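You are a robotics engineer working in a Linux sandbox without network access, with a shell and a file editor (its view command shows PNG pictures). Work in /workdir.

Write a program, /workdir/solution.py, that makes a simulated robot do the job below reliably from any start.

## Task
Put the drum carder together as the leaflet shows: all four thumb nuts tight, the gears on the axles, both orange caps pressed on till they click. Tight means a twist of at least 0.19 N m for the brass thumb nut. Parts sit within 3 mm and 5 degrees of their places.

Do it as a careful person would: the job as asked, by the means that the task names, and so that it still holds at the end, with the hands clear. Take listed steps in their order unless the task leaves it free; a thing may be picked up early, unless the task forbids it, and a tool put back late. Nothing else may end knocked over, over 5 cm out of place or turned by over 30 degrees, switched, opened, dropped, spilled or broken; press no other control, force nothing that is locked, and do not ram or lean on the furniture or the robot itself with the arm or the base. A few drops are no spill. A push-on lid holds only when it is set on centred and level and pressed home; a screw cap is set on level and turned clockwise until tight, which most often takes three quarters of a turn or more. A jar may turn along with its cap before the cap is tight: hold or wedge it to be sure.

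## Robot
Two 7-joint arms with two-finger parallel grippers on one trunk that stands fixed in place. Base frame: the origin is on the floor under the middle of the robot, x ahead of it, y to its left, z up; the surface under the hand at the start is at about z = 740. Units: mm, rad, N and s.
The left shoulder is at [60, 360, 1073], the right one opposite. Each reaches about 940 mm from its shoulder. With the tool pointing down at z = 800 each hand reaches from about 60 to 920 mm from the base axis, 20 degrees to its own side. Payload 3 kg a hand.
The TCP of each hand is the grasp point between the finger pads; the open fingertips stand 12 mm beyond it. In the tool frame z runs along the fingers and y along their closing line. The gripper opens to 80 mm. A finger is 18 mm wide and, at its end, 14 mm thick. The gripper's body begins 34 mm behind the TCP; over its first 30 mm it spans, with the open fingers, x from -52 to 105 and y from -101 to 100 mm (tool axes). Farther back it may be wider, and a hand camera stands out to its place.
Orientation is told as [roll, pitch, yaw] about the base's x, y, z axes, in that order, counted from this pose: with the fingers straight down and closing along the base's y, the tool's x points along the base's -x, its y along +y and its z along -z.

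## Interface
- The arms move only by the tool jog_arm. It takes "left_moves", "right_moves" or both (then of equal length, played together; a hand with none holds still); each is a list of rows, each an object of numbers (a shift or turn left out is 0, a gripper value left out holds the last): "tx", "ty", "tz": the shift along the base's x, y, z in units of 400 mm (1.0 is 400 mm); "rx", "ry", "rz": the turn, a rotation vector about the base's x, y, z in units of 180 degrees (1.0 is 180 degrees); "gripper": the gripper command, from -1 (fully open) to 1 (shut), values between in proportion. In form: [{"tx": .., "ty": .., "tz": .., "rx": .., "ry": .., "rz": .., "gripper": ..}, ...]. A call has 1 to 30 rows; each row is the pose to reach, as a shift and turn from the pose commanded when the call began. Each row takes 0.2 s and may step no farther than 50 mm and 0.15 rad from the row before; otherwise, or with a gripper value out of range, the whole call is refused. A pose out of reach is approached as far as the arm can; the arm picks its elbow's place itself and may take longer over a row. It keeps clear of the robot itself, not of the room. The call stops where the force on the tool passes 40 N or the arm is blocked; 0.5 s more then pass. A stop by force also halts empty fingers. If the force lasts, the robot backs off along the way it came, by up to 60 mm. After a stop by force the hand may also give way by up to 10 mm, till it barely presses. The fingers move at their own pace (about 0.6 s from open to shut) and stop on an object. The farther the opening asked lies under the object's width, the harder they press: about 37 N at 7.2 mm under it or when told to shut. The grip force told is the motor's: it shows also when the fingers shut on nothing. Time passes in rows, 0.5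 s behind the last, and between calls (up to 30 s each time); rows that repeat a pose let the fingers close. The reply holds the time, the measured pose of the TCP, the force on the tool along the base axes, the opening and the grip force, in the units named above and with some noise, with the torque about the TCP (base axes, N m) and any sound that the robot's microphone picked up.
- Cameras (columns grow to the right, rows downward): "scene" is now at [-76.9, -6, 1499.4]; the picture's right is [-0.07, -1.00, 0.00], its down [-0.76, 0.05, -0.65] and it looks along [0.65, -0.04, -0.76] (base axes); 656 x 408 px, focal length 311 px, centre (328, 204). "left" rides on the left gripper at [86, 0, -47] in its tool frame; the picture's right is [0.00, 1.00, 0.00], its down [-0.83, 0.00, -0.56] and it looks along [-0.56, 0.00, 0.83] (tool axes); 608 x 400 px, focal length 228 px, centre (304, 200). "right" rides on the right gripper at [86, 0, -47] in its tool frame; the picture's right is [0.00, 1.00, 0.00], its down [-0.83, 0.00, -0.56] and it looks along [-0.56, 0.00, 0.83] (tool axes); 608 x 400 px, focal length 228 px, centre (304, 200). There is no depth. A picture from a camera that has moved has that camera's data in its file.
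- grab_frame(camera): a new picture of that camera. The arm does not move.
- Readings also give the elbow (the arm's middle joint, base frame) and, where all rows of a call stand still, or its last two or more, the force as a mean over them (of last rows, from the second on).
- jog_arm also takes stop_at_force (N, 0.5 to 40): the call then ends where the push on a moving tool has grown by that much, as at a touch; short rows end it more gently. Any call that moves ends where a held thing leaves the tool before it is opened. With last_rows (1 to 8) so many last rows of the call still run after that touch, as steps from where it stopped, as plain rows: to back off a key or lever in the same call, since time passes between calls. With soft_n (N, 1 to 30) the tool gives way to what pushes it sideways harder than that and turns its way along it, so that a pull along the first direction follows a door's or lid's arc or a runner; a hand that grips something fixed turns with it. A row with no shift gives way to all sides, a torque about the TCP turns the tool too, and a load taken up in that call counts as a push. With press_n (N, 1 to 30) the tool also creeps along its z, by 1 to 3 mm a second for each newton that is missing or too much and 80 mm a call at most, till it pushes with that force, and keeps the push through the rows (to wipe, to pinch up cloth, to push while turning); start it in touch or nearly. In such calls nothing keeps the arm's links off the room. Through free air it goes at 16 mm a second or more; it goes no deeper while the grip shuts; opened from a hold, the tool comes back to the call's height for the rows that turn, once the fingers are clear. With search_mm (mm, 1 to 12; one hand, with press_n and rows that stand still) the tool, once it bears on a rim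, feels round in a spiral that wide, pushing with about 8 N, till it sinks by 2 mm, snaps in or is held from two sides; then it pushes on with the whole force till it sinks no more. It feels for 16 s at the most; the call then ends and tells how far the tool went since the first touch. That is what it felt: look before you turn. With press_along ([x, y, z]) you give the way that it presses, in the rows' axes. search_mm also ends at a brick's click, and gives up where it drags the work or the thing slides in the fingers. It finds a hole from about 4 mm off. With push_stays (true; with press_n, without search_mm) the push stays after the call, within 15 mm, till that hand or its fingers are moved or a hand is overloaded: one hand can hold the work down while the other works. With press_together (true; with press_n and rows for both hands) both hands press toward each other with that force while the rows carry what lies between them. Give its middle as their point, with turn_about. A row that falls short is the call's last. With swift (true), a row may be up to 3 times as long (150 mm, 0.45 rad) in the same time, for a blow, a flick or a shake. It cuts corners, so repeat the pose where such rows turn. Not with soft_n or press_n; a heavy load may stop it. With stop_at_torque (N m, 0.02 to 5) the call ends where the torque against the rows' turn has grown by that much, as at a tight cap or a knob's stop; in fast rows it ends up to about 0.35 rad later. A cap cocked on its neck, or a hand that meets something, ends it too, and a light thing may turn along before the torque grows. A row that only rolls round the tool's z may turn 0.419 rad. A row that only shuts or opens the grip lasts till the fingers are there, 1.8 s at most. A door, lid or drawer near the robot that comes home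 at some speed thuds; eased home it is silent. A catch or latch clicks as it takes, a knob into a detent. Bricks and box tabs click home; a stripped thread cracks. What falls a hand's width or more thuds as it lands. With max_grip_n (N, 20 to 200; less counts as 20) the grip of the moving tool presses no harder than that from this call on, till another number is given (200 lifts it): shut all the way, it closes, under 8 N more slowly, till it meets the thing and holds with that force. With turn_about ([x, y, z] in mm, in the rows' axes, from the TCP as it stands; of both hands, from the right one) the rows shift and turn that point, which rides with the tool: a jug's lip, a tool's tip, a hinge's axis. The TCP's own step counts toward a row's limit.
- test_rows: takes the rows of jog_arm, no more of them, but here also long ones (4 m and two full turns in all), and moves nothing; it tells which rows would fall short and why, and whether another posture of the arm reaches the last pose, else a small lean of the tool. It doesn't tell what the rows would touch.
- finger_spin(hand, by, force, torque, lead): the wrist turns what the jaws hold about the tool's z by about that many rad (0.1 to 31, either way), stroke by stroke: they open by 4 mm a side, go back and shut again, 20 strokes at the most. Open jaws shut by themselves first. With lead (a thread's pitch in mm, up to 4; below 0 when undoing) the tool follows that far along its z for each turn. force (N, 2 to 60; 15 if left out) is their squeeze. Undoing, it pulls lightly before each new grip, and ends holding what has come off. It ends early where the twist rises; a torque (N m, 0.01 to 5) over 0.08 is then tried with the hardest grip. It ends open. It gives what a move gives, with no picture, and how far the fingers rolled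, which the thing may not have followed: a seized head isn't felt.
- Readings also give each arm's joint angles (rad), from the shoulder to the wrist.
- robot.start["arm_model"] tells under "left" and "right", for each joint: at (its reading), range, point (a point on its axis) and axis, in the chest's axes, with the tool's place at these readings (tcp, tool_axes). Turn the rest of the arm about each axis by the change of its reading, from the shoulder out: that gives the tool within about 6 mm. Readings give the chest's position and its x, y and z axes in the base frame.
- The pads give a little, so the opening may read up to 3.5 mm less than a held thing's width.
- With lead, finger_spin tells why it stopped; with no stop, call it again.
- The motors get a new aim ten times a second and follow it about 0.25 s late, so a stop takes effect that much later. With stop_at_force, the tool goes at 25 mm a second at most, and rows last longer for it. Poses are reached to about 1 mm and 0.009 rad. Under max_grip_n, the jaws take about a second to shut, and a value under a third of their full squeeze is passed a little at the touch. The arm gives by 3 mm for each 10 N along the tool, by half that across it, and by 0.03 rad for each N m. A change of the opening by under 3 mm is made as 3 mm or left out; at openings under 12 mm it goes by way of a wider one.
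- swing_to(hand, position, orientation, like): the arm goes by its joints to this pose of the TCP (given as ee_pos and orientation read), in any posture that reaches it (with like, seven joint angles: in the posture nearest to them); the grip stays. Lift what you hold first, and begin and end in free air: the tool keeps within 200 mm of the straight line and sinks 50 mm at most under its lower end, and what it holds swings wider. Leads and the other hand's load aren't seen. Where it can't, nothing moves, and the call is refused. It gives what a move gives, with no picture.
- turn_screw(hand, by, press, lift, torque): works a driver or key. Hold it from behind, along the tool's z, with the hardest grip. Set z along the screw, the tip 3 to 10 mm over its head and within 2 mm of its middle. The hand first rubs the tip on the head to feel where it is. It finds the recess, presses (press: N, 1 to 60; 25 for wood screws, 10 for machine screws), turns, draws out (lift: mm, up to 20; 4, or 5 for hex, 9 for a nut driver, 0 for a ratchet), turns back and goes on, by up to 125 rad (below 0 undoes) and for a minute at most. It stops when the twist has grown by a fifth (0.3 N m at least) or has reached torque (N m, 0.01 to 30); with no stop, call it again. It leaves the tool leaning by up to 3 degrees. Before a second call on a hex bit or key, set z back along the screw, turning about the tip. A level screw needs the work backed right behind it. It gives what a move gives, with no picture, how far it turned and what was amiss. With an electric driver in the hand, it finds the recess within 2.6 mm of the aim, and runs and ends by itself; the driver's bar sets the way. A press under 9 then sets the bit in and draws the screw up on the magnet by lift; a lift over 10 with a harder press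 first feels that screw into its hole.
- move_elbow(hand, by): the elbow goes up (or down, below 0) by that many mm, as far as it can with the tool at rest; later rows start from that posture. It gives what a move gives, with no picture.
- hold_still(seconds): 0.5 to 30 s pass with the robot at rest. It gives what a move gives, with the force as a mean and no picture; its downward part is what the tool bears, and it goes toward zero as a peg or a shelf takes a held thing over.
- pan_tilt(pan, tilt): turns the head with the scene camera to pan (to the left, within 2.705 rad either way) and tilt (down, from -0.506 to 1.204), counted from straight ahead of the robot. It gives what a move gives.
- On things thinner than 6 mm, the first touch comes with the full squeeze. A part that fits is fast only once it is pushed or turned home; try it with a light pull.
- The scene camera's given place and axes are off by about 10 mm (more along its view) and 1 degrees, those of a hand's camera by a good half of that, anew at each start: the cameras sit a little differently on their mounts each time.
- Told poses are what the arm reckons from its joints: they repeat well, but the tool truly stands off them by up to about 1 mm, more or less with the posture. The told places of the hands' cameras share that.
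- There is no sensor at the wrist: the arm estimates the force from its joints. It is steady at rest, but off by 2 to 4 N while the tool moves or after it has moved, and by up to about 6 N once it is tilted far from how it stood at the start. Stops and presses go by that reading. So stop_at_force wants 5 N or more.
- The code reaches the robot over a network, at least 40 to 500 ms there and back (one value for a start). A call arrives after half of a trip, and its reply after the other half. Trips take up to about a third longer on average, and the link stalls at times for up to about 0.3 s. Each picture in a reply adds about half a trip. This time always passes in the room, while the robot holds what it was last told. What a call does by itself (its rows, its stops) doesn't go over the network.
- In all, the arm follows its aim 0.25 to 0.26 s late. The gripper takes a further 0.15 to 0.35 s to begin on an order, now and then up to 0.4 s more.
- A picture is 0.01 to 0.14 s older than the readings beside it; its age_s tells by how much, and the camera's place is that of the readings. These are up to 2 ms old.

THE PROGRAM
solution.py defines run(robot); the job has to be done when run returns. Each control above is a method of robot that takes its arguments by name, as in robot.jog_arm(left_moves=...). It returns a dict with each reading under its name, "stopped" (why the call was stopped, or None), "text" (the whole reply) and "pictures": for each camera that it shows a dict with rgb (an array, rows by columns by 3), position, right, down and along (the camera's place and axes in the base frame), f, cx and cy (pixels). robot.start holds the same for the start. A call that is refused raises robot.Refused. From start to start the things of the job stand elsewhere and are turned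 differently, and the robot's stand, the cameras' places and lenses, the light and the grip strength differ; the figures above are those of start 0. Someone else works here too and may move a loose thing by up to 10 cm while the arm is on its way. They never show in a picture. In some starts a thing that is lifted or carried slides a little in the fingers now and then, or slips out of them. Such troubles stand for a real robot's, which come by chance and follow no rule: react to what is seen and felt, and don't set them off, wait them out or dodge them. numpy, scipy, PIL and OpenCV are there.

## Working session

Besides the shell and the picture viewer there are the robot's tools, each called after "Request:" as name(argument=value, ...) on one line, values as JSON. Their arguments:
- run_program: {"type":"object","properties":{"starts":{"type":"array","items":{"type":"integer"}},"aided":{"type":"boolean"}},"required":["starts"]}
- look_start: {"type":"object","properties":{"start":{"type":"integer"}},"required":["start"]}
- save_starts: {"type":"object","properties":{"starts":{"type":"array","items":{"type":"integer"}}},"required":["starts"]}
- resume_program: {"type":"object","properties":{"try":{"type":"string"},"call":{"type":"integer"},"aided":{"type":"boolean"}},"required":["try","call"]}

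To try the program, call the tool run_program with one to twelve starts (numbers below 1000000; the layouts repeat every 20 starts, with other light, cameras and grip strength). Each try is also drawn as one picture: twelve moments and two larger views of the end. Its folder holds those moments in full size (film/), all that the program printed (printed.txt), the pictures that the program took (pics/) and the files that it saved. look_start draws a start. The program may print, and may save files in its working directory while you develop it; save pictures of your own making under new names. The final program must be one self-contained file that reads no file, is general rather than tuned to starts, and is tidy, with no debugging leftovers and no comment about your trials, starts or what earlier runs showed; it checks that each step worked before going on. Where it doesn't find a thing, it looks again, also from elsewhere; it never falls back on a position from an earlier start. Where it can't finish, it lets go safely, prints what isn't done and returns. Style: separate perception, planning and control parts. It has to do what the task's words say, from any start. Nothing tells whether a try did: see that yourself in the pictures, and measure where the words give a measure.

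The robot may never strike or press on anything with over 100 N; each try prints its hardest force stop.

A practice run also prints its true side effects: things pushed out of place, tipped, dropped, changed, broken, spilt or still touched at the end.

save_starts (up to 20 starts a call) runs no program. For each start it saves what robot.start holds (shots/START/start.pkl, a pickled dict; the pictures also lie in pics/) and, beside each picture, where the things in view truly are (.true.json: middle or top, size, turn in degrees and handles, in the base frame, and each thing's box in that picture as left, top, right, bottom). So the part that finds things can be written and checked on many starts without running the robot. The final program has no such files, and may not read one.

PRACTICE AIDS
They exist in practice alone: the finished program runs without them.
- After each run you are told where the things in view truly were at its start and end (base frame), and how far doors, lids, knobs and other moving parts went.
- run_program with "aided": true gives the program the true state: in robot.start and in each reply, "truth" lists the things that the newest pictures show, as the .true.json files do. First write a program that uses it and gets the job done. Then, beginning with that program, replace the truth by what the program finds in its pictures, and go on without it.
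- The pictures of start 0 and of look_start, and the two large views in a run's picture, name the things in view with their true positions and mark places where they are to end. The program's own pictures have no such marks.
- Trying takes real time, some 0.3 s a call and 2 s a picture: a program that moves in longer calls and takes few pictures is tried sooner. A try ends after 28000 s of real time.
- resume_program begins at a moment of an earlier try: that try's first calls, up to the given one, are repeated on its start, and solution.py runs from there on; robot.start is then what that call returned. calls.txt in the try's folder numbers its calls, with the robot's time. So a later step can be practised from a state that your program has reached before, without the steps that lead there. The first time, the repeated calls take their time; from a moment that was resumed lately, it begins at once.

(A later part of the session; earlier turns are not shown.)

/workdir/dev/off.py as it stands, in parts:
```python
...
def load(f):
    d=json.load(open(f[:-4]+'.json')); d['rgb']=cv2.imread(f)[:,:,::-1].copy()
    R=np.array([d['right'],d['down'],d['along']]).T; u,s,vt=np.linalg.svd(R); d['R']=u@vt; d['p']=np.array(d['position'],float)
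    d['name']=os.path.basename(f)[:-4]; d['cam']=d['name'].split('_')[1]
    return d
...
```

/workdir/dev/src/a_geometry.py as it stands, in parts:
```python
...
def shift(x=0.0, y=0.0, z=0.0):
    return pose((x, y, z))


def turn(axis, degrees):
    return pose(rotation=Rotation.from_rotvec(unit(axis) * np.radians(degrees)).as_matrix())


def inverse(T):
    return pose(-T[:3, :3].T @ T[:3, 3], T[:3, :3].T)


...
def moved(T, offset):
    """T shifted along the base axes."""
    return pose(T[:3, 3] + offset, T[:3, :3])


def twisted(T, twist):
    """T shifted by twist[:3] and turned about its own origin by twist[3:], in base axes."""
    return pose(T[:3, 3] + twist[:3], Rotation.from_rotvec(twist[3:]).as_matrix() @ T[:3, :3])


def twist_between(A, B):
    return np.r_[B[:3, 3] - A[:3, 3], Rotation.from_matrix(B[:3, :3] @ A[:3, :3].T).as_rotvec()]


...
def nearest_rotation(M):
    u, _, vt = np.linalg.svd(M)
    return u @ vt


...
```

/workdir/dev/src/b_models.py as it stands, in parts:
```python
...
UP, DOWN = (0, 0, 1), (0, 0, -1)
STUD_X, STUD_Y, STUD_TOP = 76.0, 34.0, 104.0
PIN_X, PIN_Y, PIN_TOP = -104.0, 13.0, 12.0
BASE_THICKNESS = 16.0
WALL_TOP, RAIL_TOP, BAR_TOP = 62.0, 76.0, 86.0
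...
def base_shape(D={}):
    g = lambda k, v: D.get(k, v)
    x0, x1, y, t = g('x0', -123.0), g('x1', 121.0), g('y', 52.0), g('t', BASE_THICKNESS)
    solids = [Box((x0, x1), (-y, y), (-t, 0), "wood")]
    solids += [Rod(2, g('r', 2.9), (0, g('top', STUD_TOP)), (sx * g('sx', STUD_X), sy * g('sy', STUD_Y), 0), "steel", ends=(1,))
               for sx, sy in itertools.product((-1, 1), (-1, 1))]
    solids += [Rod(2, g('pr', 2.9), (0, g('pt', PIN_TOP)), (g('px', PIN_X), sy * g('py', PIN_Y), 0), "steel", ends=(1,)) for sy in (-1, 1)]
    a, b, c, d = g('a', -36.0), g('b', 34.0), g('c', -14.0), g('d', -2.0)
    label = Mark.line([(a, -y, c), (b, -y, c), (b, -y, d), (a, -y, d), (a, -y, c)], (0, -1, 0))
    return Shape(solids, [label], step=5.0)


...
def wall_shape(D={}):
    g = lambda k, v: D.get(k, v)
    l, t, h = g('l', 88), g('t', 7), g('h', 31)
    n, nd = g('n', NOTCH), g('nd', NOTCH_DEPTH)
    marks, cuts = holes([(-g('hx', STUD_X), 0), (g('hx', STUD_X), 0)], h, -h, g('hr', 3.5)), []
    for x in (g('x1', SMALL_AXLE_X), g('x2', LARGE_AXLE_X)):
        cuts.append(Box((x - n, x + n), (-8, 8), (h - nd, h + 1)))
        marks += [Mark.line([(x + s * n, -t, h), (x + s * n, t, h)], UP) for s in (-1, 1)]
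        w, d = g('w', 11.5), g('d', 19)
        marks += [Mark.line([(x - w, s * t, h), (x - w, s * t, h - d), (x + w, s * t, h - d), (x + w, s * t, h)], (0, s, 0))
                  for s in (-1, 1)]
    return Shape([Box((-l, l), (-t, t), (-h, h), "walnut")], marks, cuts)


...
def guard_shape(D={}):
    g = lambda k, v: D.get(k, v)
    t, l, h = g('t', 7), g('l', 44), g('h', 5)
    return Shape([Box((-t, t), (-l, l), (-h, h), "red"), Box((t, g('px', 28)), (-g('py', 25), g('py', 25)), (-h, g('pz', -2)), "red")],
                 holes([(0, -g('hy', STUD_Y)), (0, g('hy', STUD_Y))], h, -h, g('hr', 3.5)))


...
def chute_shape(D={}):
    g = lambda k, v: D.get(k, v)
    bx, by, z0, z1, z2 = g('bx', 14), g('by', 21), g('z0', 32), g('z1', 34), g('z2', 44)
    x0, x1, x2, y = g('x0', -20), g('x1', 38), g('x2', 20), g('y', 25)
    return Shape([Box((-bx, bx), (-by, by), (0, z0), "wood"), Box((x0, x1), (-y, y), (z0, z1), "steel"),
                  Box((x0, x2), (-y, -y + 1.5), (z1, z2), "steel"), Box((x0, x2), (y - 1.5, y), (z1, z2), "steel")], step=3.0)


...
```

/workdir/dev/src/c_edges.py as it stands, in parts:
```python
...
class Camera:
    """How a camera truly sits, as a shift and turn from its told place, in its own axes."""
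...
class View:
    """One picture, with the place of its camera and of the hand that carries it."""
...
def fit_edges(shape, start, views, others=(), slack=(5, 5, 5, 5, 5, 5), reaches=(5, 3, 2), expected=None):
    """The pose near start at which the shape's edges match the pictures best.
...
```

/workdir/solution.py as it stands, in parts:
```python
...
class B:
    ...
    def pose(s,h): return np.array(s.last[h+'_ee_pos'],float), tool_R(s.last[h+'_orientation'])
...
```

View /workdir/pics/a.png

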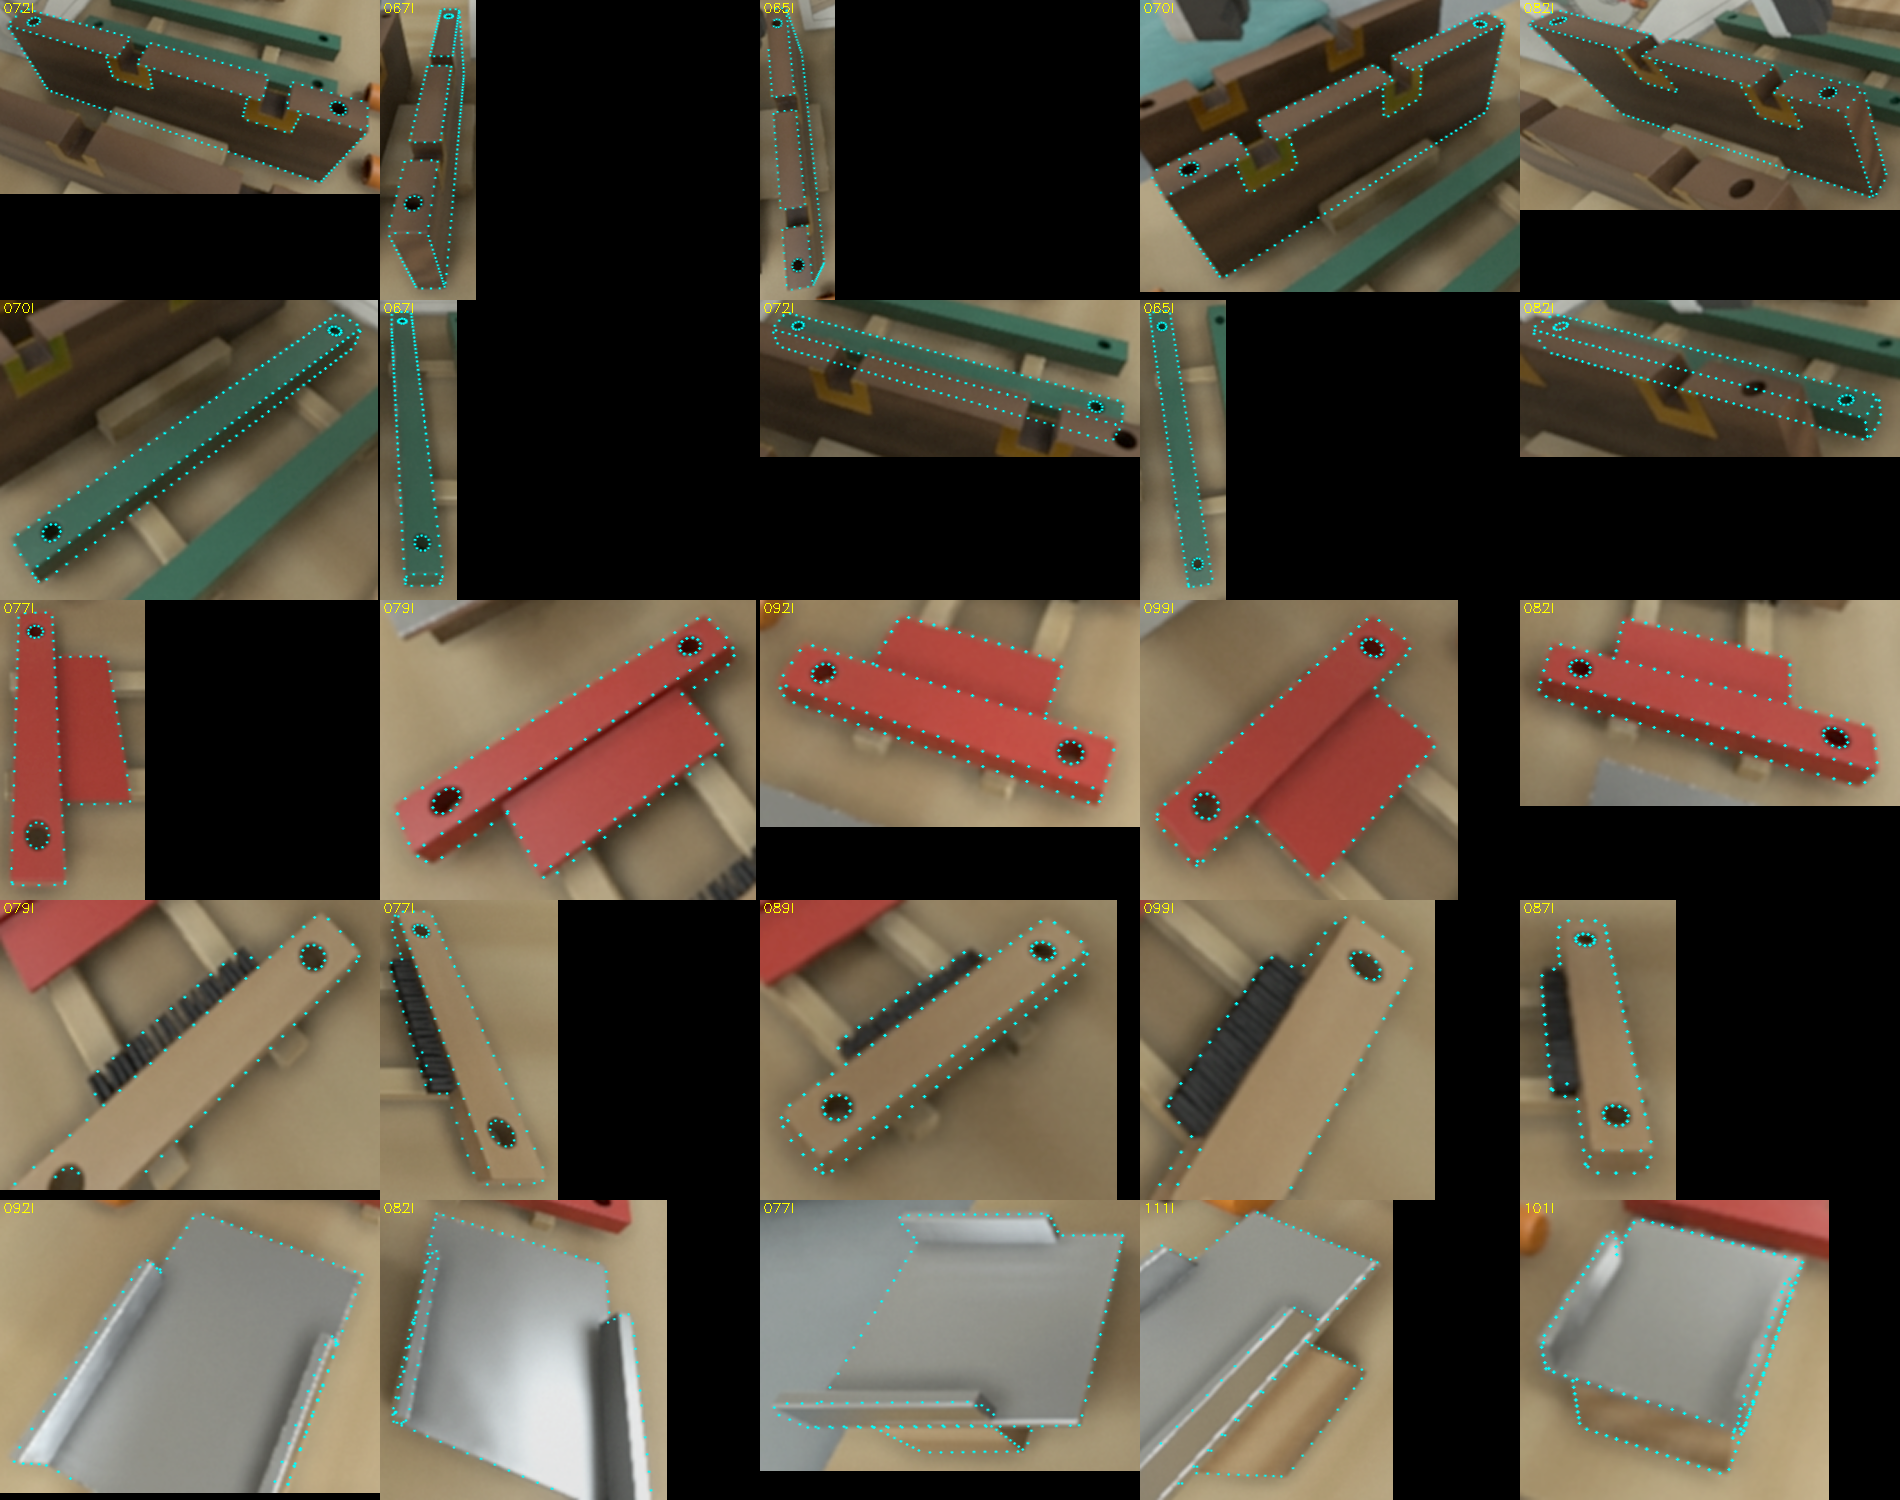

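View /workdir/pics/b.png

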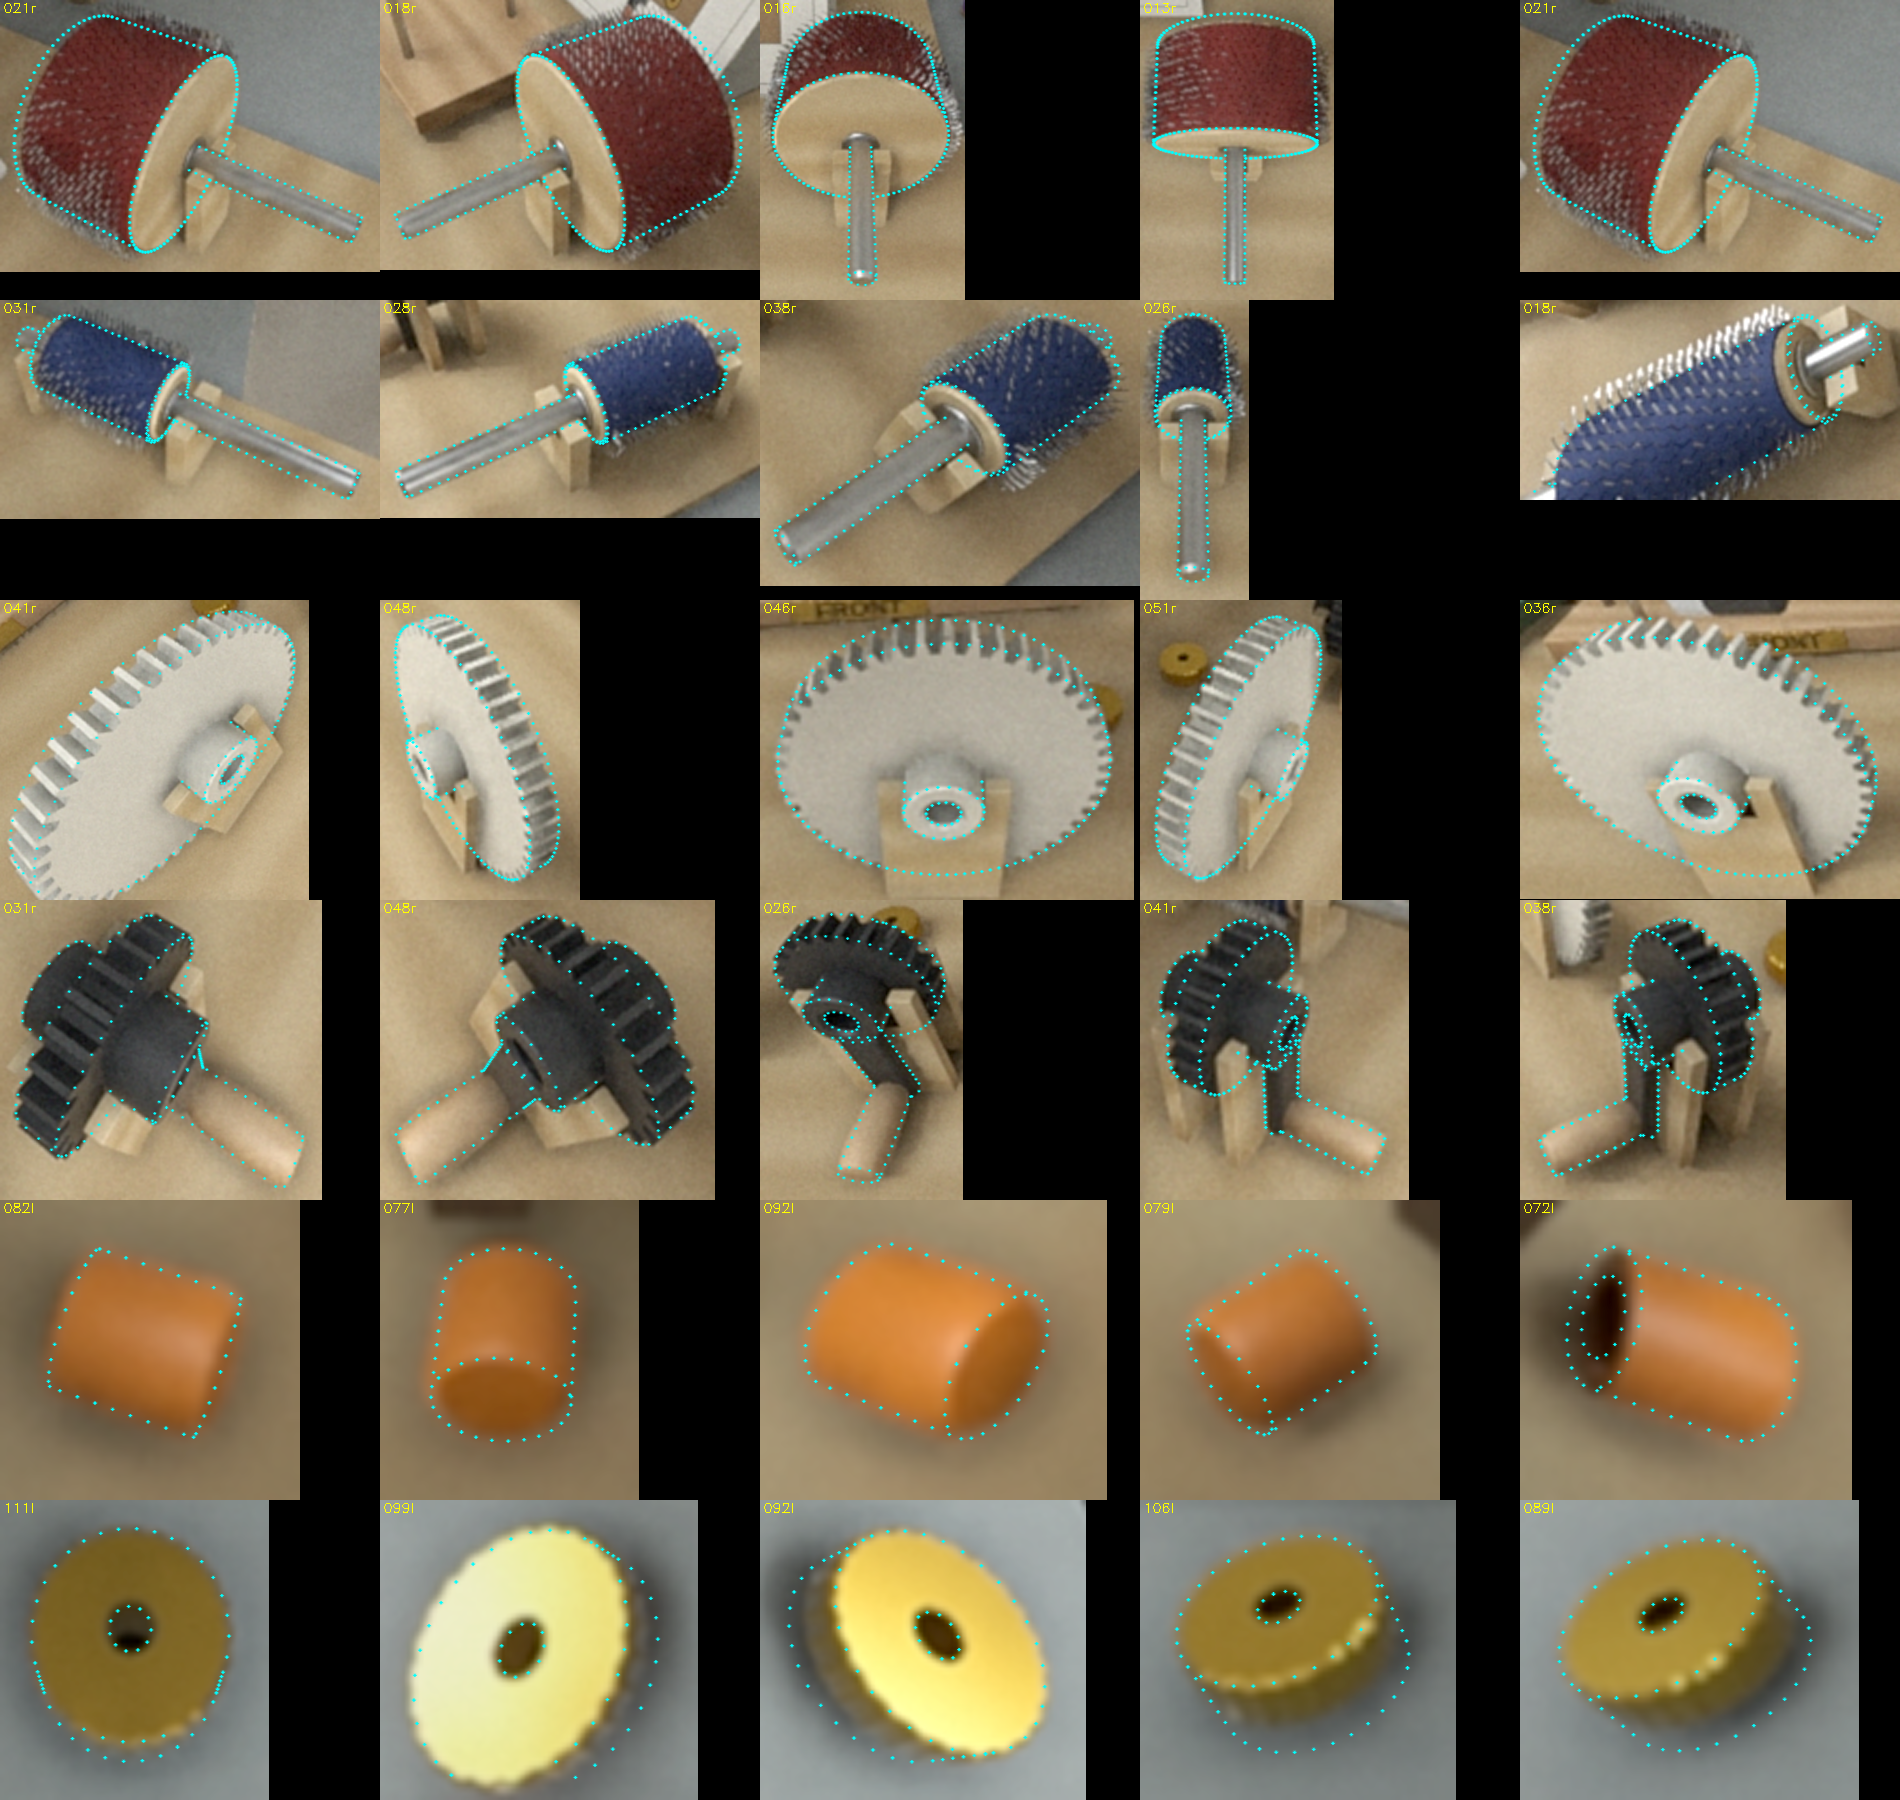

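```bash
cd /workdir && cat > dev/exp_ctl.py <<'EOF'

import pickle, os, time
np.set_printoptions(precision=2,suppress=True,linewidth=170)
TOOL_DOWN = np.diag([-1.0, 1.0, -1.0])
CAM0=pose((86,0,-47),nearest_rotation(np.array([[0,1,0],[-.8271,0,-.562],[-.562,0,.8271]]).T))
K0=pose((640,-160,0))@turn(EZ,-108)
def show(T): return f"{np.round(T[:3,3],2)} zyx {np.round(Rotation.from_matrix(T[:3,:3]).as_euler('ZYX',degrees=True),2)}"
def tw(A,B):
    t=twist_between(A,B); return np.r_[t[:3],np.degrees(t[3:])]
def down(p,yaw,pitch=0): return pose(p)@turn(EZ,yaw)@turn(EY,pitch)@pose(rotation=TOOL_DOWN)
class Rig:
    def __init__(s,robot):
        s.r=robot; s.last=robot.start; s.cmd={h:s.tool(h) for h in ('left','right')}; s.cams={h:Camera() for h in s.cmd}; s.views=[]
        s.cams['right'].error=np.array([1.7184,1.1249,5.3036,-.0033,.0100,.0001]); s.cams['left'].error=np.array([2.1546,.2045,-6.7932,-.0102,-.0026,.0041])
    def tool(s,h): return pose(s.last[h+'_ee_pos'],Rotation.from_euler('xyz',s.last[h+'_orientation']).as_matrix()@TOOL_DOWN)
    def force(s,h): return np.array(s.last[h+'_force'])
    def rows(s,h,path,step,rstep):
        out=[];cur=s.cmd[h]
        for T in path:
            t=twist_between(cur,T); n=int(max(1,np.ceil(np.linalg.norm(t[:3])/step),np.ceil(np.linalg.norm(t[3:])/rstep)))
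            out+=[twisted(cur,t*(i+1)/n) for i in range(n)]; cur=T
        return out
    def go(s,h,*path,step=40,rstep=.14,width=None,say=False,rest=1,**kw):
        P=s.rows(h,path,step,rstep); P+=[P[-1]]*rest
        for i in range(0,len(P),30):
            rows=[]
            for T in P[i:i+30]:
                t=twist_between(s.cmd[h],T); row=dict(zip(('tx','ty','tz','rx','ry','rz'),map(float,np.r_[t[:3]/400,t[3:]/np.pi])))
                if width is not None: row['gripper']=1-width/40
                rows.append(row)
            s.last=s.r.jog_arm(**{h+'_moves':rows},**kw); s.cmd[h]=T
            if s.last['stopped'] or 'press_n' in kw or 'soft_n' in kw or gap(T,s.tool(h))[0]>8: s.cmd[h]=s.tool(h)
            if s.last['stopped']: break
        if say or s.last['stopped']: s.tell(h,path[-1])
        return s.last['stopped']
    def tell(s,h,T=None):
        r=s.last; print(f"t={r['time']} {h} err",tw(T,s.tool(h)) if T is not None else show(s.tool(h)),'F',r[h+'_force'],'M',r[h+'_torque'],'w',r[h+'_width'],r[h+'_grasp_force'],r['stopped'] or '',{k:v for k,v in r.items() if not any(x in k for x in ('_ee_pos','orientation','_force','_torque','_width','joint','elbow','chest','head','text','time','pictures','stopped','truth','mean force'))})
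    def settle(s,h,T,n=3,say=True):
        for _ in range(n):
            e=twist_between(s.tool(h),T)
            if say: print('   settle',tw(T,s.tool(h)))
            if np.linalg.norm(e[:3])<.2 and np.linalg.norm(e[3:])<.002: break
            s.go(h,twisted(s.cmd[h],e))
        if say: print('   settled',tw(T,s.tool(h)))
    def grip(s,h,w,**kw):
        s.go(h,s.cmd[h],width=w,**kw); s.tell(h)
    def look(s,h):
        p=s.r.grab_frame(camera=h)['pictures'][h]; v=View(p,s.cams[h],s.tool(h),s.last[h+'_width']); v.name=f'{len(s.views)}{h[0]}'; s.views.append(v)
        pickle.dump(dict(p=p,tool=v.tool,width=v.width,err=v.camera.error,hand=h),open(f'v{len(s.views)-1:03d}.pkl','wb'))
        return v
EOF
cat >> dev/tools.py <<'EOF'
def exp_views(run):
    V=[]
    for f in sorted(glob.glob(run+'/v*.pkl')):
        d=pickle.load(open(f,'rb')); c=Camera(); c.error=d['err']; v=View(d['p'],c,d['tool'],d['width']); v.name=f"{len(V)}{d['hand'][0]}"; V.append(v)
    return V
EOF
python3 - <<'EOF'
import re
p='/workdir/dev/src/b_models.py'; s=open(p).read()
s=s.replace('76.0, 34.0, 104.0','76.0, 34.0, 102.0').replace('-104.0, 13.0, 12.0','-102.0, 12.0, 12.0').replace("g('x0', -123.0), g('x1', 121.0)","g('x0', -122.0), g('x1', 122.0)").replace("g('b', 34.0), g('c', -14.0), g('d', -2.0)","g('b', 36.0), g('c', -14.0), g('d', -3.5)").replace("BASE_THICKNESS = 16.0","BASE_THICKNESS = 14.5").replace("g('hr', 3.5)","g('hr', 3.2)").replace("g('pz', -2)","g('pz', 0)").replace("g('by', 21), g('z0', 32)","g('by', 22), g('z0', 32.5)")
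open(p,'w').write(s)
EOF
cat > dev/mk.sh <<'EOF'
cat /workdir/dev/src/[a-c]_*.py /workdir/dev/exp_ctl.py - > /workdir/solution.py
EOF
sh dev/mk.sh <<'EOF'
def run(robot):
    print(os.getcwd(), os.path.exists('/workdir/runs/005_start0/he.pkl'))
    g=Rig(robot); h='left'
    g.go('right',down((450,-400,1050),0))
    W=K0@shift(-257.4,-8,781)@turn(EZ,89.8); B=K0@shift(-16.9,-.2,767)@turn(EZ,-.2)
    wall=wall_shape(); base=base_shape()
    G=shift(0,0,24)@pose(rotation=TOOL_DOWN)   # tool in wall frame
    g.go(h,moved(W@G,[0,0,120]),width=30,say=True); v=g.look(h)
    print('mount',show(inverse(v.tool)@v.told))
    g.go(h,moved(W@G,[0,0,30]),say=True); g.settle(h,moved(W@G,[0,0,30])); v2=g.look(h)
    print('mount',show(inverse(v2.tool)@v2.told))
    f=fit_edges(wall,W,[v,v2],slack=(3,3,1,1,1,2)); print('wall',tw(W,f.pose),f.score,f.spread); W=f.pose
    g.go(h,W@G,step=12,say=True); g.settle(h,W@G)
    g.grip(h,0)
    g.go(h,moved(W@G,[0,0,25]),step=10,say=True)
    g.go(h,moved(W@G,[0,0,135]),step=30,say=True)
    v=g.look(h); f=fit_edges(wall,v.tool@inverse(G),[v],slack=(3,3,3,2,2,2)); print('inhand',tw(inverse(G),inverse(v.tool)@f.pose),f.score,f.spread)
    H=inverse(v.tool)@f.pose
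    seat=shift(0,34,31)
    T=moved(B@seat@inverse(H),[0,0,118]); g.go(h,T,say=True); g.settle(h,T)
    v=g.look(h); f=fit_edges(wall,v.tool@H,[v],slack=(3,3,3,2,2,2)); print('inhand',tw(inverse(G),inverse(v.tool)@f.pose),f.score,f.spread)
    H=inverse(v.tool)@f.pose
    f=fit_edges(base,B,[v],[(wall,f.pose)],slack=(3,3,1,.2,.2,1)); print('base',tw(B,f.pose),f.score,f.spread); B=f.pose
    T=moved(B@seat@inverse(H),[0,0,106]); g.go(h,T,say=True); g.settle(h,T)
    v=g.look(h)
    pickle.dump((B,H),open('state.pkl','wb'))
    g.go(h,moved(g.cmd[h],[0,0,-20]),step=2,stop_at_force=6,say=True)
    print('height',(inverse(B)@g.tool(h)@H)[2,3]-31); g.look(h)
    print(g.last['text'])
    if not g.last['stopped']:
        g.go(h,moved(g.cmd[h],[0,0,-90]),step=5,stop_at_force=10,say=True)
        print('height',(inverse(B)@g.tool(h)@H)[2,3]-31); g.look(h)
EOF
```

```text
(no output)
```

Request:
run_program(starts=[0])

```text
start 0: the program ran to its end; ended at 34 s after 28 calls; force stops 0; side effects: dc side1 is still touched; picture: runs/007_start0/film.png
truly, at the start (base frame, mm): carder side wall middle [727.0, 132.0, 781.0], turned -18.0 degrees; green bearing rail middle [698.0, 46.0, 761.0], turned -18.0 degrees; carder side wall middle [712.0, 88.0, 781.0], turned -18.0 degrees; green bearing rail middle [686.0, 8.0, 761.0], turned -18.0 degrees; carder feed chute middle [541.0, 177.0, 769.0], turned -108.0 degrees; large carding drum middle [589.0, -349.0, 797.0], turned -108.0 degrees; small carding drum middle [405.0, -320.0, 777.0], turned -108.0 degrees; packer brush bar middle [500.0, 52.0, 759.0], turned -108.0 degrees; red drum guard middle [516.0, 104.0, 759.0], turned -108.0 degrees; large white gear middle [440.0, -131.0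, 799.0], turned -108.0 degrees; black crank gear middle [395.0, -222.0, 787.0], turned -108.0 degrees; brass thumb nut middle [396.0, 17.0, 748.0], turned -128.0 degrees; brass thumb nut middle [422.0, 87.0, 748.0], turned -174.0 degrees; brass thumb nut middle [419.0, 170.0, 747.0], turned 180.0 degrees; brass thumb nut middle [494.0, -218.0, 754.0], turned -161.0 degrees; orange axle cap middle [599.0, 118.0, 755.0], turned -108.0 degrees
truly, at the end (base frame, mm): carder side wall middle [727.0, 132.0, 781.0], turned -18.0 degrees; green bearing rail middle [698.0, 46.0, 761.0], turned -18.0 degrees; carder side wall middle [674.0, -139.0, 901.0], turned -104.0 degrees; green bearing rail middle [686.0, 8.0, 761.0], turned -18.0 degrees; large carding drum middle [589.0, -349.0, 797.0], turned -108.0 degrees; small carding drum middle [405.0, -320.0, 777.0], turned -108.0 degrees; packer brush bar middle [500.0, 52.0, 759.0], turned -108.0 degrees; red drum guard middle [516.0, 104.0, 759.0], turned -108.0 degrees; large white gear middle [440.0, -131.0, 799.0], turned -108.0 degrees; black crank gear middle [395.0, -222.0, 787.0], turned -108.0 degrees; brass thumb nut middle [396.0, 17.0, 748.0], turned -128.0 degrees; brass thumb nut middle [422.0, 87.0, 748.0], turned -174.0 degrees; brass thumb nut middle [419.0, 170.0, 747.0], turned 180.0 degrees; brass thumb nut middle [494.0, -218.0, 754.0], turned -161.0 degrees; orange axle cap middle [599.0, 118.0, 755.0], turned -108.0 degrees; orange axle cap middle [583.0, 71.0, 755.0], turned -108.0 degrees
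9.7 left err [-0.5  -0.09 -0.05  0.02 -0.06 -0.01] F [0.9, -0.6, -2.0] M [0.09, 0.09, 0.07] w 13.9 36.9  {}
inhand [-0.47  0.87 -0.97 -3.13 -0.88  0.04] 0.69464201787388 [0.16 0.5  0.19 0.95 0.3  0.08]
t=23.4 left err [ 1.47 19.89 -0.24 -0.04 -0.32  7.79] F [1.4, -0.1, -1.1] M [-0.01, 0.06, 0.03] w 13.9 36.7  {'left hand out of reach, approached as far as the arm can': 'row 12 (row 12: the arm is stretched; short by 21.0 mm and 0.122 rad)'}
   settle [ 1.47 19.89 -0.24 -0.04 -0.32  7.79]
   settle [ 0.37 19.19 -0.54  0.01 -0.33  6.76]
   settle [-0.43 18.19 -0.64  0.06 -0.35  6.25]
   settled [-1.03 17.09 -0.54  0.01 -0.33  5.79]
inhand [-0.99  1.85 -0.68 -3.61 -1.22 -0.16] 0.7380991231229737 [0.69 0.14 0.19 0.27 1.3  0.07]
base [-1.03 -1.74 -0.98 -0.27 -0.06  0.06] 0.8492686013488563 [0.12 0.1  0.3  0.09 0.1  0.07]
t=27.7 left err [-0.66 16.55  9.79 -0.15 -0.53  5.14] F [0.9, 0.4, -1.0] M [0.01, 0.06, 0.04] w 13.9 36.8  {'left hand out of reach, approached as far as the arm can': 'row 1 (row 1: the arm is stretched; short by 19.0 mm and 0.087 rad)'}
   settle [-0.66 16.55  9.79 -0.15 -0.53  5.14]
   settle [-1.06 15.85  9.39 -0.13 -0.66  4.51]
   settle [-1.06 15.75  9.49 -0.24 -0.62  4.62]
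   settled [-1.76 14.55  7.99 -0.18 -0.58  4.11]
t=33.3 left err [ 0.4   0.2   9.4  -0.35  0.03 -0.17] F [1.2, 0.7, 0.0] M [-0.01, 0.06, 0.15] w 13.9 37.5 stopped in row 8 (left hand): the force on the tool changed by as much as was asked; the commanded pose now lies on the row's line, as far along as the tool got {}
height 103.47318487268475
time: 33.3
left_ee_pos: [674.7, -140.6, 923.9]
left_orientation: [-0.049, 0.011, -1.822]
left_force: [1.2, 0.7, 0.0]
left_torque: [-0.01, 0.06, 0.15]
left_width: 13.9
left_grasp_force: 37.5
left_joint angles: [0.571, 1.173, 0.318, 0.597, -0.281, 1.445, -1.073]
left_elbow: [316.9, 163.9, 1123.0]
right_ee_pos: [449.8, -399.9, 1049.5]
right_orientation: [0.0, 0.0, 0.002]
right_force: [-0.5, 0.1, 0.5]
right_torque: [-0.03, -0.09, -0.05]
right_width: 80.0
right_grasp_force: 0.0
right_joint angles: [-0.023, -0.456, -0.077, 2.592, -0.04, 1.005, -0.072]
right_elbow: [-4.9, -364.9, 1393.1]
left joints allow a turn about the tool's z of: [2.618, -3.142]
chest position: [0.0, 0.1, 1073.1]
chest axes: [[1.0, 0.0, 0.0], [0.0, 1.0, 0.0], [0.0, 0.0, 1.0]]
head pan, tilt: [-0.068, 0.862]
stopped in row 8 (left hand): the force on the tool changed by as much as was asked; the commanded pose now lies on the row's line, as far along as the tool got
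```

```bash
cd /workdir; R=$(ls -d runs/* | tail -1); cat $R/printed.txt; ls $R; cat $R/calls.txt | tail -5
```

```text
/workdir/runs/007_start0 True
t=4.0 left err [-0.83 -0.37 -0.6   0.11 -0.04 -0.02] F [0.2, 0.4, 0.0] M [-0.05, -0.06, 0.08] w 30.4 0.2  {}
mount [ 85.73  -0.44 -47.9 ] zyx [ 89.94  -0.16 -34.31]
t=5.9 left err [ 0.17  0.03  0.2  -0.02 -0.05  0.09] F [0.0, 0.2, 0.0] M [-0.01, -0.03, -0.02] w 30.4 0.0  {}
   settle [ 0.17  0.03  0.2  -0.02 -0.05  0.09]
   settle [ 0.07  0.03  0.3  -0.02 -0.05  0.09]
   settle [ 0.07  0.13 -1.   -0.02 -0.05  0.09]
   settled [-0.73  0.03  0.3  -0.07  0.14 -0.31]
mount [ 85.76  -0.61 -48.03] zyx [ 90.02   0.01 -34.22]
wall [ 0.69  0.03 -0.85  0.29 -0.29 -0.07] 0.8769406614092221 [0.13 0.4  0.18 0.73 0.24 0.06]
t=11.4 left err [-0.1   0.41  0.15  0.2  -0.06 -0.24] F [0.9, 0.7, -0.6] M [0.0, 0.06, -0.01] w 30.4 0.1  {}
   settle [-0.1   0.41  0.15  0.2  -0.06 -0.24]
   settle [-0.2  -0.19  0.05 -0.27 -0.02  0.27]
   settle [-0.2  -0.49  0.15  0.2  -0.06 -0.24]
   settled [ 0.5   0.61 -0.05 -0.27 -0.02  0.27]
t=16.4 left err [713.   87.8 804. ] zyx [162.01   0.29 179.89] F [0.9, -0.1, -1.3] M [0.01, 0.03, -0.07] w 13.9 36.8  {}
t=18.0 left err [-0.3  -0.29 -0.05  0.14 -0.04 -0.24] F [-0.1, 0.2, -1.7] M [-0.01, -0.06, 0.03] w 13.9 36.8  {}
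t=19.7 left err [-0.5  -0.09 -0.05  0.02 -0.06 -0.01] F [0.9, -0.6, -2.0] M [0.09, 0.09, 0.07] w 13.9 36.9  {}
inhand [-0.47  0.87 -0.97 -3.13 -0.88  0.04] 0.69464201787388 [0.16 0.5  0.19 0.95 0.3  0.08]
t=23.4 left err [ 1.47 19.89 -0.24 -0.04 -0.32  7.79] F [1.4, -0.1, -1.1] M [-0.01, 0.06, 0.03] w 13.9 36.7  {'left hand out of reach, approached as far as the arm can': 'row 12 (row 12: the arm is stretched; short by 21.0 mm and 0.122 rad)'}
   settle [ 1.47 19.89 -0.24 -0.04 -0.32  7.79]
   settle [ 0.37 19.19 -0.54  0.01 -0.33  6.76]
   settle [-0.43 18.19 -0.64  0.06 -0.35  6.25]
   settled [-1.03 17.09 -0.54  0.01 -0.33  5.79]
inhand [-0.99  1.85 -0.68 -3.61 -1.22 -0.16] 0.7380991231229737 [0.69 0.14 0.19 0.27 1.3  0.07]
base [-1.03 -1.74 -0.98 -0.27 -0.06  0.06] 0.8492686013488563 [0.12 0.1  0.3  0.09 0.1  0.07]
t=27.7 left err [-0.66 16.55  9.79 -0.15 -0.53  5.14] F [0.9, 0.4, -1.0] M [0.01, 0.06, 0.04] w 13.9 36.8  {'left hand out of reach, approached as far as the arm can': 'row 1 (row 1: the arm is stretched; short by 19.0 mm and 0.087 rad)'}
   settle [-0.66 16.55  9.79 -0.15 -0.53  5.14]
   settle [-1.06 15.85  9.39 -0.13 -0.66  4.51]
   settle [-1.06 15.75  9.49 -0.24 -0.62  4.62]
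   settled [-1.76 14.55  7.99 -0.18 -0.58  4.11]
t=33.3 left err [ 0.4   0.2   9.4  -0.35  0.03 -0.17] F [1.2, 0.7, 0.0] M [-0.01, 0.06, 0.15] w 13.9 37.5 stopped in row 8 (left hand): the force on the tool changed by as much as was asked; the commanded pose now lies on the row's line, as far along as the tool got {}
height 103.47318487268475
time: 33.3
left_ee_pos: [674.7, -140.6, 923.9]
left_orientation: [-0.049, 0.011, -1.822]
left_force: [1.2, 0.7, 0.0]
left_torque: [-0.01, 0.06, 0.15]
left_width: 13.9
left_grasp_force: 37.5
left_joint angles: [0.571, 1.173, 0.318, 0.597, -0.281, 1.445, -1.073]
left_elbow: [316.9, 163.9, 1123.0]
right_ee_pos: [449.8, -399.9, 1049.5]
right_orientation: [0.0, 0.0, 0.002]
right_force: [-0.5, 0.1, 0.5]
right_torque: [-0.03, -0.09, -0.05]
right_width: 80.0
right_grasp_force: 0.0
right_joint angles: [-0.023, -0.456, -0.077, 2.592, -0.04, 1.005, -0.072]
right_elbow: [-4.9, -364.9, 1393.1]
left joints allow a turn about the tool's z of: [2.618, -3.142]
chest position: [0.0, 0.1, 1073.1]
chest axes: [[1.0, 0.0, 0.0], [0.0, 1.0, 0.0], [0.0, 0.0, 1.0]]
head pan, tilt: [-0.068, 0.862]
stopped in row 8 (left hand): the force on the tool changed by as much as was asked; the commanded pose now lies on the row's line, as far along as the tool got
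calls.txt
film
film.png
pics
printed.txt
solution.py
state.pkl
v000.pkl
v001.pkl
v002.pkl
v003.pkl
v004.pkl
v005.pkl
24 29.6 s jog_arm
25 30.6 s jog_arm
26 30.8 s grab_frame
27 33.3 s jog_arm
28 33.5 s grab_frame
```

```bash
cd /workdir && sh dev/mk.sh <<'EOF'
def run(robot):
    g=Rig(robot); h='left'
    g.go('right',down((450,-400,1050),0))
    T=down((613,-100,960),-108)
    def rep(tag,T):
        print(tag,tw(T,g.tool(h)),np.array(g.last[h+'_force']),g.last['time'])
    g.go(h,T); rep('arrive',T)
    for i in range(5):
        g.last=robot.hold_still(seconds=0.5); rep('hold',T)
    for i in range(4):
        g.go(h,T); rep('same',T)
    for i in range(8):
        T=moved(T,[0.25,0,0]); g.go(h,T); rep('x+.25',T)
    for i in range(6):
        T=moved(T,[0,0,-2]); g.go(h,T,rest=0); rep('z-2',T)
    for k in range(4):
        g.go(h,moved(T,[0,0,15])); rep('up',moved(T,[0,0,15])); g.go(h,T,step=3,rest=0); rep('down',T)
    for k in range(3):
        g.go(h,moved(T,[0,0,15])); g.go(h,T,step=1,rest=0); rep('slow down',T)
    for k in range(3):
        g.go(h,moved(T,[0,0,15])); g.go(h,T,step=3,rest=6); rep('down rest',T)
    rng=np.random.default_rng(0)
    for k in range(8):
        g.go(h,twisted(T,rng.normal(size=6)*[10,10,10,.05,.05,.05]),T,rest=0); rep('rand',T)
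    for k in range(5):
        g.go(h,*[twisted(T,a*np.array([2,2,2,.01,.01,.01])) for a in (1,-.8,.6,-.4,.25,-.12,0)],rest=0); rep('wiggle',T)
EOF
```

```text
(no output)
```

Request:
run_program(starts=[0])

```text
start 0: the program ran to its end; ended at 91 s after 58 calls; force stops 0; side effects: none; picture: runs/008_start0/film.png
truly, at the start (base frame, mm): carder side wall middle [727.0, 132.0, 781.0], turned -18.0 degrees; green bearing rail middle [698.0, 46.0, 761.0], turned -18.0 degrees; carder side wall middle [712.0, 88.0, 781.0], turned -18.0 degrees; green bearing rail middle [686.0, 8.0, 761.0], turned -18.0 degrees; carder feed chute middle [541.0, 177.0, 769.0], turned -108.0 degrees; large carding drum middle [589.0, -349.0, 797.0], turned -108.0 degrees; small carding drum middle [405.0, -320.0, 777.0], turned -108.0 degrees; packer brush bar middle [500.0, 52.0, 759.0], turned -108.0 degrees; red drum guard middle [516.0, 104.0, 759.0], turned -108.0 degrees; large white gear middle [440.0, -131.0, 799.0], turned -108.0 degrees; black crank gear middle [395.0, -222.0, 787.0], turned -108.0 degrees; brass thumb nut middle [396.0, 17.0, 748.0], turned -128.0 degrees; brass thumb nut middle [422.0, 87.0, 748.0], turned -174.0 degrees; brass thumb nut middle [419.0, 170.0, 747.0], turned 180.0 degrees; brass thumb nut middle [494.0, -218.0, 754.0], turned -161.0 degrees; orange axle cap middle [599.0, 118.0, 755.0], turned -108.0 degrees
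truly, at the end (base frame, mm): carder side wall middle [727.0, 132.0, 781.0], turned -18.0 degrees; green bearing rail middle [698.0, 46.0, 761.0], turned -18.0 degrees; carder side wall middle [712.0, 88.0, 781.0], turned -18.0 degrees; green bearing rail middle [686.0, 8.0, 761.0], turned -18.0 degrees; carder feed chute middle [541.0, 177.0, 769.0], turned -108.0 degrees; large carding drum middle [589.0, -349.0, 797.0], turned -108.0 degrees; small carding drum middle [405.0, -320.0, 777.0], turned -108.0 degrees; packer brush bar middle [500.0, 52.0, 759.0], turned -108.0 degrees; red drum guard middle [516.0, 104.0, 759.0], turned -108.0 degrees; large white gear middle [440.0, -131.0, 799.0], turned -108.0 degrees; black crank gear middle [395.0, -222.0, 787.0], turned -108.0 degrees; brass thumb nut middle [396.0, 17.0, 748.0], turned -128.0 degrees; brass thumb nut middle [422.0, 87.0, 748.0], turned -174.0 degrees; brass thumb nut middle [419.0, 170.0, 747.0], turned 180.0 degrees; brass thumb nut middle [494.0, -218.0, 754.0], turned -161.0 degrees; orange axle cap middle [599.0, 118.0, 755.0], turned -108.0 degrees
 [ 0.1 -0.1 -0.2] 20.3
x+.25 [-0.1   0.2  -0.1  -0.09  0.27 -0.  ] [ 0.1  0.  -0.2] 21.5
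x+.25 [-0.35  0.2   0.   -0.09  0.27 -0.  ] [ 0.   0.2 -0.3] 22.6
x+.25 [-0.6   0.2   0.   -0.09  0.27 -0.  ] [-0.1  0.1 -0.2] 23.8
x+.25 [-0.85  0.2   0.   -0.09  0.27 -0.  ] [-0.1  0.1 -0.4] 25.0
x+.25 [-1.1   0.2   0.   -0.09  0.27 -0.  ] [ 0.   0.1 -0.3] 26.1
z-2 [ 0.    0.3  -0.1  -0.09  0.27 -0.  ] [0.1 0.1 0.1] 27.1
z-2 [ 0.2   0.   -0.1  -0.09  0.27 -0.  ] [ 0.9 -0.3 -0.1] 28.0
z-2 [-0.1   0.2  -0.1  -0.09  0.27 -0.  ] [0.9 0.2 0.3] 29.0
z-2 [-0.1   0.1  -0.1  -0.09  0.27 -0.  ] [ 1.   0.5 -0.1] 30.0
z-2 [-0.1   0.1   0.1  -0.09  0.27 -0.  ] [1.9 0.  0.6] 30.9
z-2 [-0.1   0.1   0.   -0.09  0.27 -0.  ] [ 2.  -0.1  0.2] 31.9
up [-0.6   0.    0.2  -0.09  0.27 -0.  ] [ 1.3 -0.4 -1.3] 33.0
down [ 0.   -0.1   0.   -0.09  0.27 -0.  ] [ 0.1 -1.1  1.2] 34.7
up [-0.3   0.   -0.4  -0.09  0.27 -0.  ] [ 0.6 -0.9 -0.1] 35.9
down [-0.8  -0.1  -0.1  -0.09  0.27 -0.  ] [ 1.8 -1.   1.4] 37.6
up [-0.5  -0.1  -0.6  -0.09  0.27 -0.  ] [ 0.   0.3 -0.2] 38.8
down [ 0.3   0.1   0.2  -0.09  0.27 -0.  ] [1.5 0.3 0.4] 40.6
up [-0.6  -0.3  -0.2  -0.09  0.27 -0.  ] [ 0.9 -0.5  0. ] 41.7
down [-0.5  -0.4   0.2  -0.13  0.16 -0.  ] [ 0.4 -0.4  0.5] 43.5
slow down [-0.1   0.2  -0.3  -0.09  0.27 -0.  ] [ 1.  -0.7  1.4] 48.4
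slow down [-0.5   0.3   0.1  -0.09  0.27 -0.  ] [ 1.  -1.2  0.1] 53.5
slow down [-0.3  -0.5   0.3  -0.09  0.27 -0.  ] [ 1.  -0.1  0.7] 58.4
down rest [-0.4  -0.2   0.2  -0.09  0.27 -0.  ] [0.9 0.1 1.1] 62.4
down rest [-0.1  -0.1   0.4  -0.09  0.27 -0.  ] [ 0.1 -0.4  0.4] 66.6
down rest [ 0.1  -0.1   0.1  -0.09  0.27 -0.  ] [0.3 0.5 0. ] 70.7
rand [-1.2  -0.5   0.7   0.04  0.11 -0.23] [ 0.2 -1.2  0.1] 72.0
rand [-0.8  -0.2   0.    0.18 -0.18 -0.12] [ 0.5 -0.4 -0.4] 73.3
rand [-0.5   0.   -0.2  -0.33 -0.07 -0.23] [-1.5 -0.5  0. ] 74.5
rand [ 0.    0.2   0.3   0.16 -0.05  0.28] [ 1.9  0.2 -0.1] 75.7
rand [ 0.2   1.1  -0.1  -0.11  0.04 -0.12] [ 2.   0.5 -2. ] 76.8
rand [ 0.1   0.6  -0.1   0.11 -0.04 -0.17] [-0.5  0.9  0. ] 78.1
rand [-1.6  -1.6   1.7  -0.04 -0.11  0.11] [ 0.5 -1.  -0.2] 79.2
rand [-0.6  -0.5   0.1  -0.04 -0.11 -0.17] [-0.4  0.4 -1.4] 80.5
wiggle [-0.7  -0.4   0.    0.04  0.11 -0.  ] [ 1.1  0.3 -0.8] 82.7
wiggle [-0.7  -0.5  -0.1   0.07  0.22 -0.  ] [-0.2  0.4 -0.7] 84.8
wiggle [0.   0.2  0.   0.16 0.13 0.23] [ 0.8 -0.3 -0.9] 87.0
wiggle [-0.2   0.    0.3   0.11 -0.04  0.11] [ 0.4  0.3 -1.4] 89.2
wiggle [-0.4   0.2   0.5   0.11 -0.04  0.11] [-0.6  0.7 -1.3] 91.3
```

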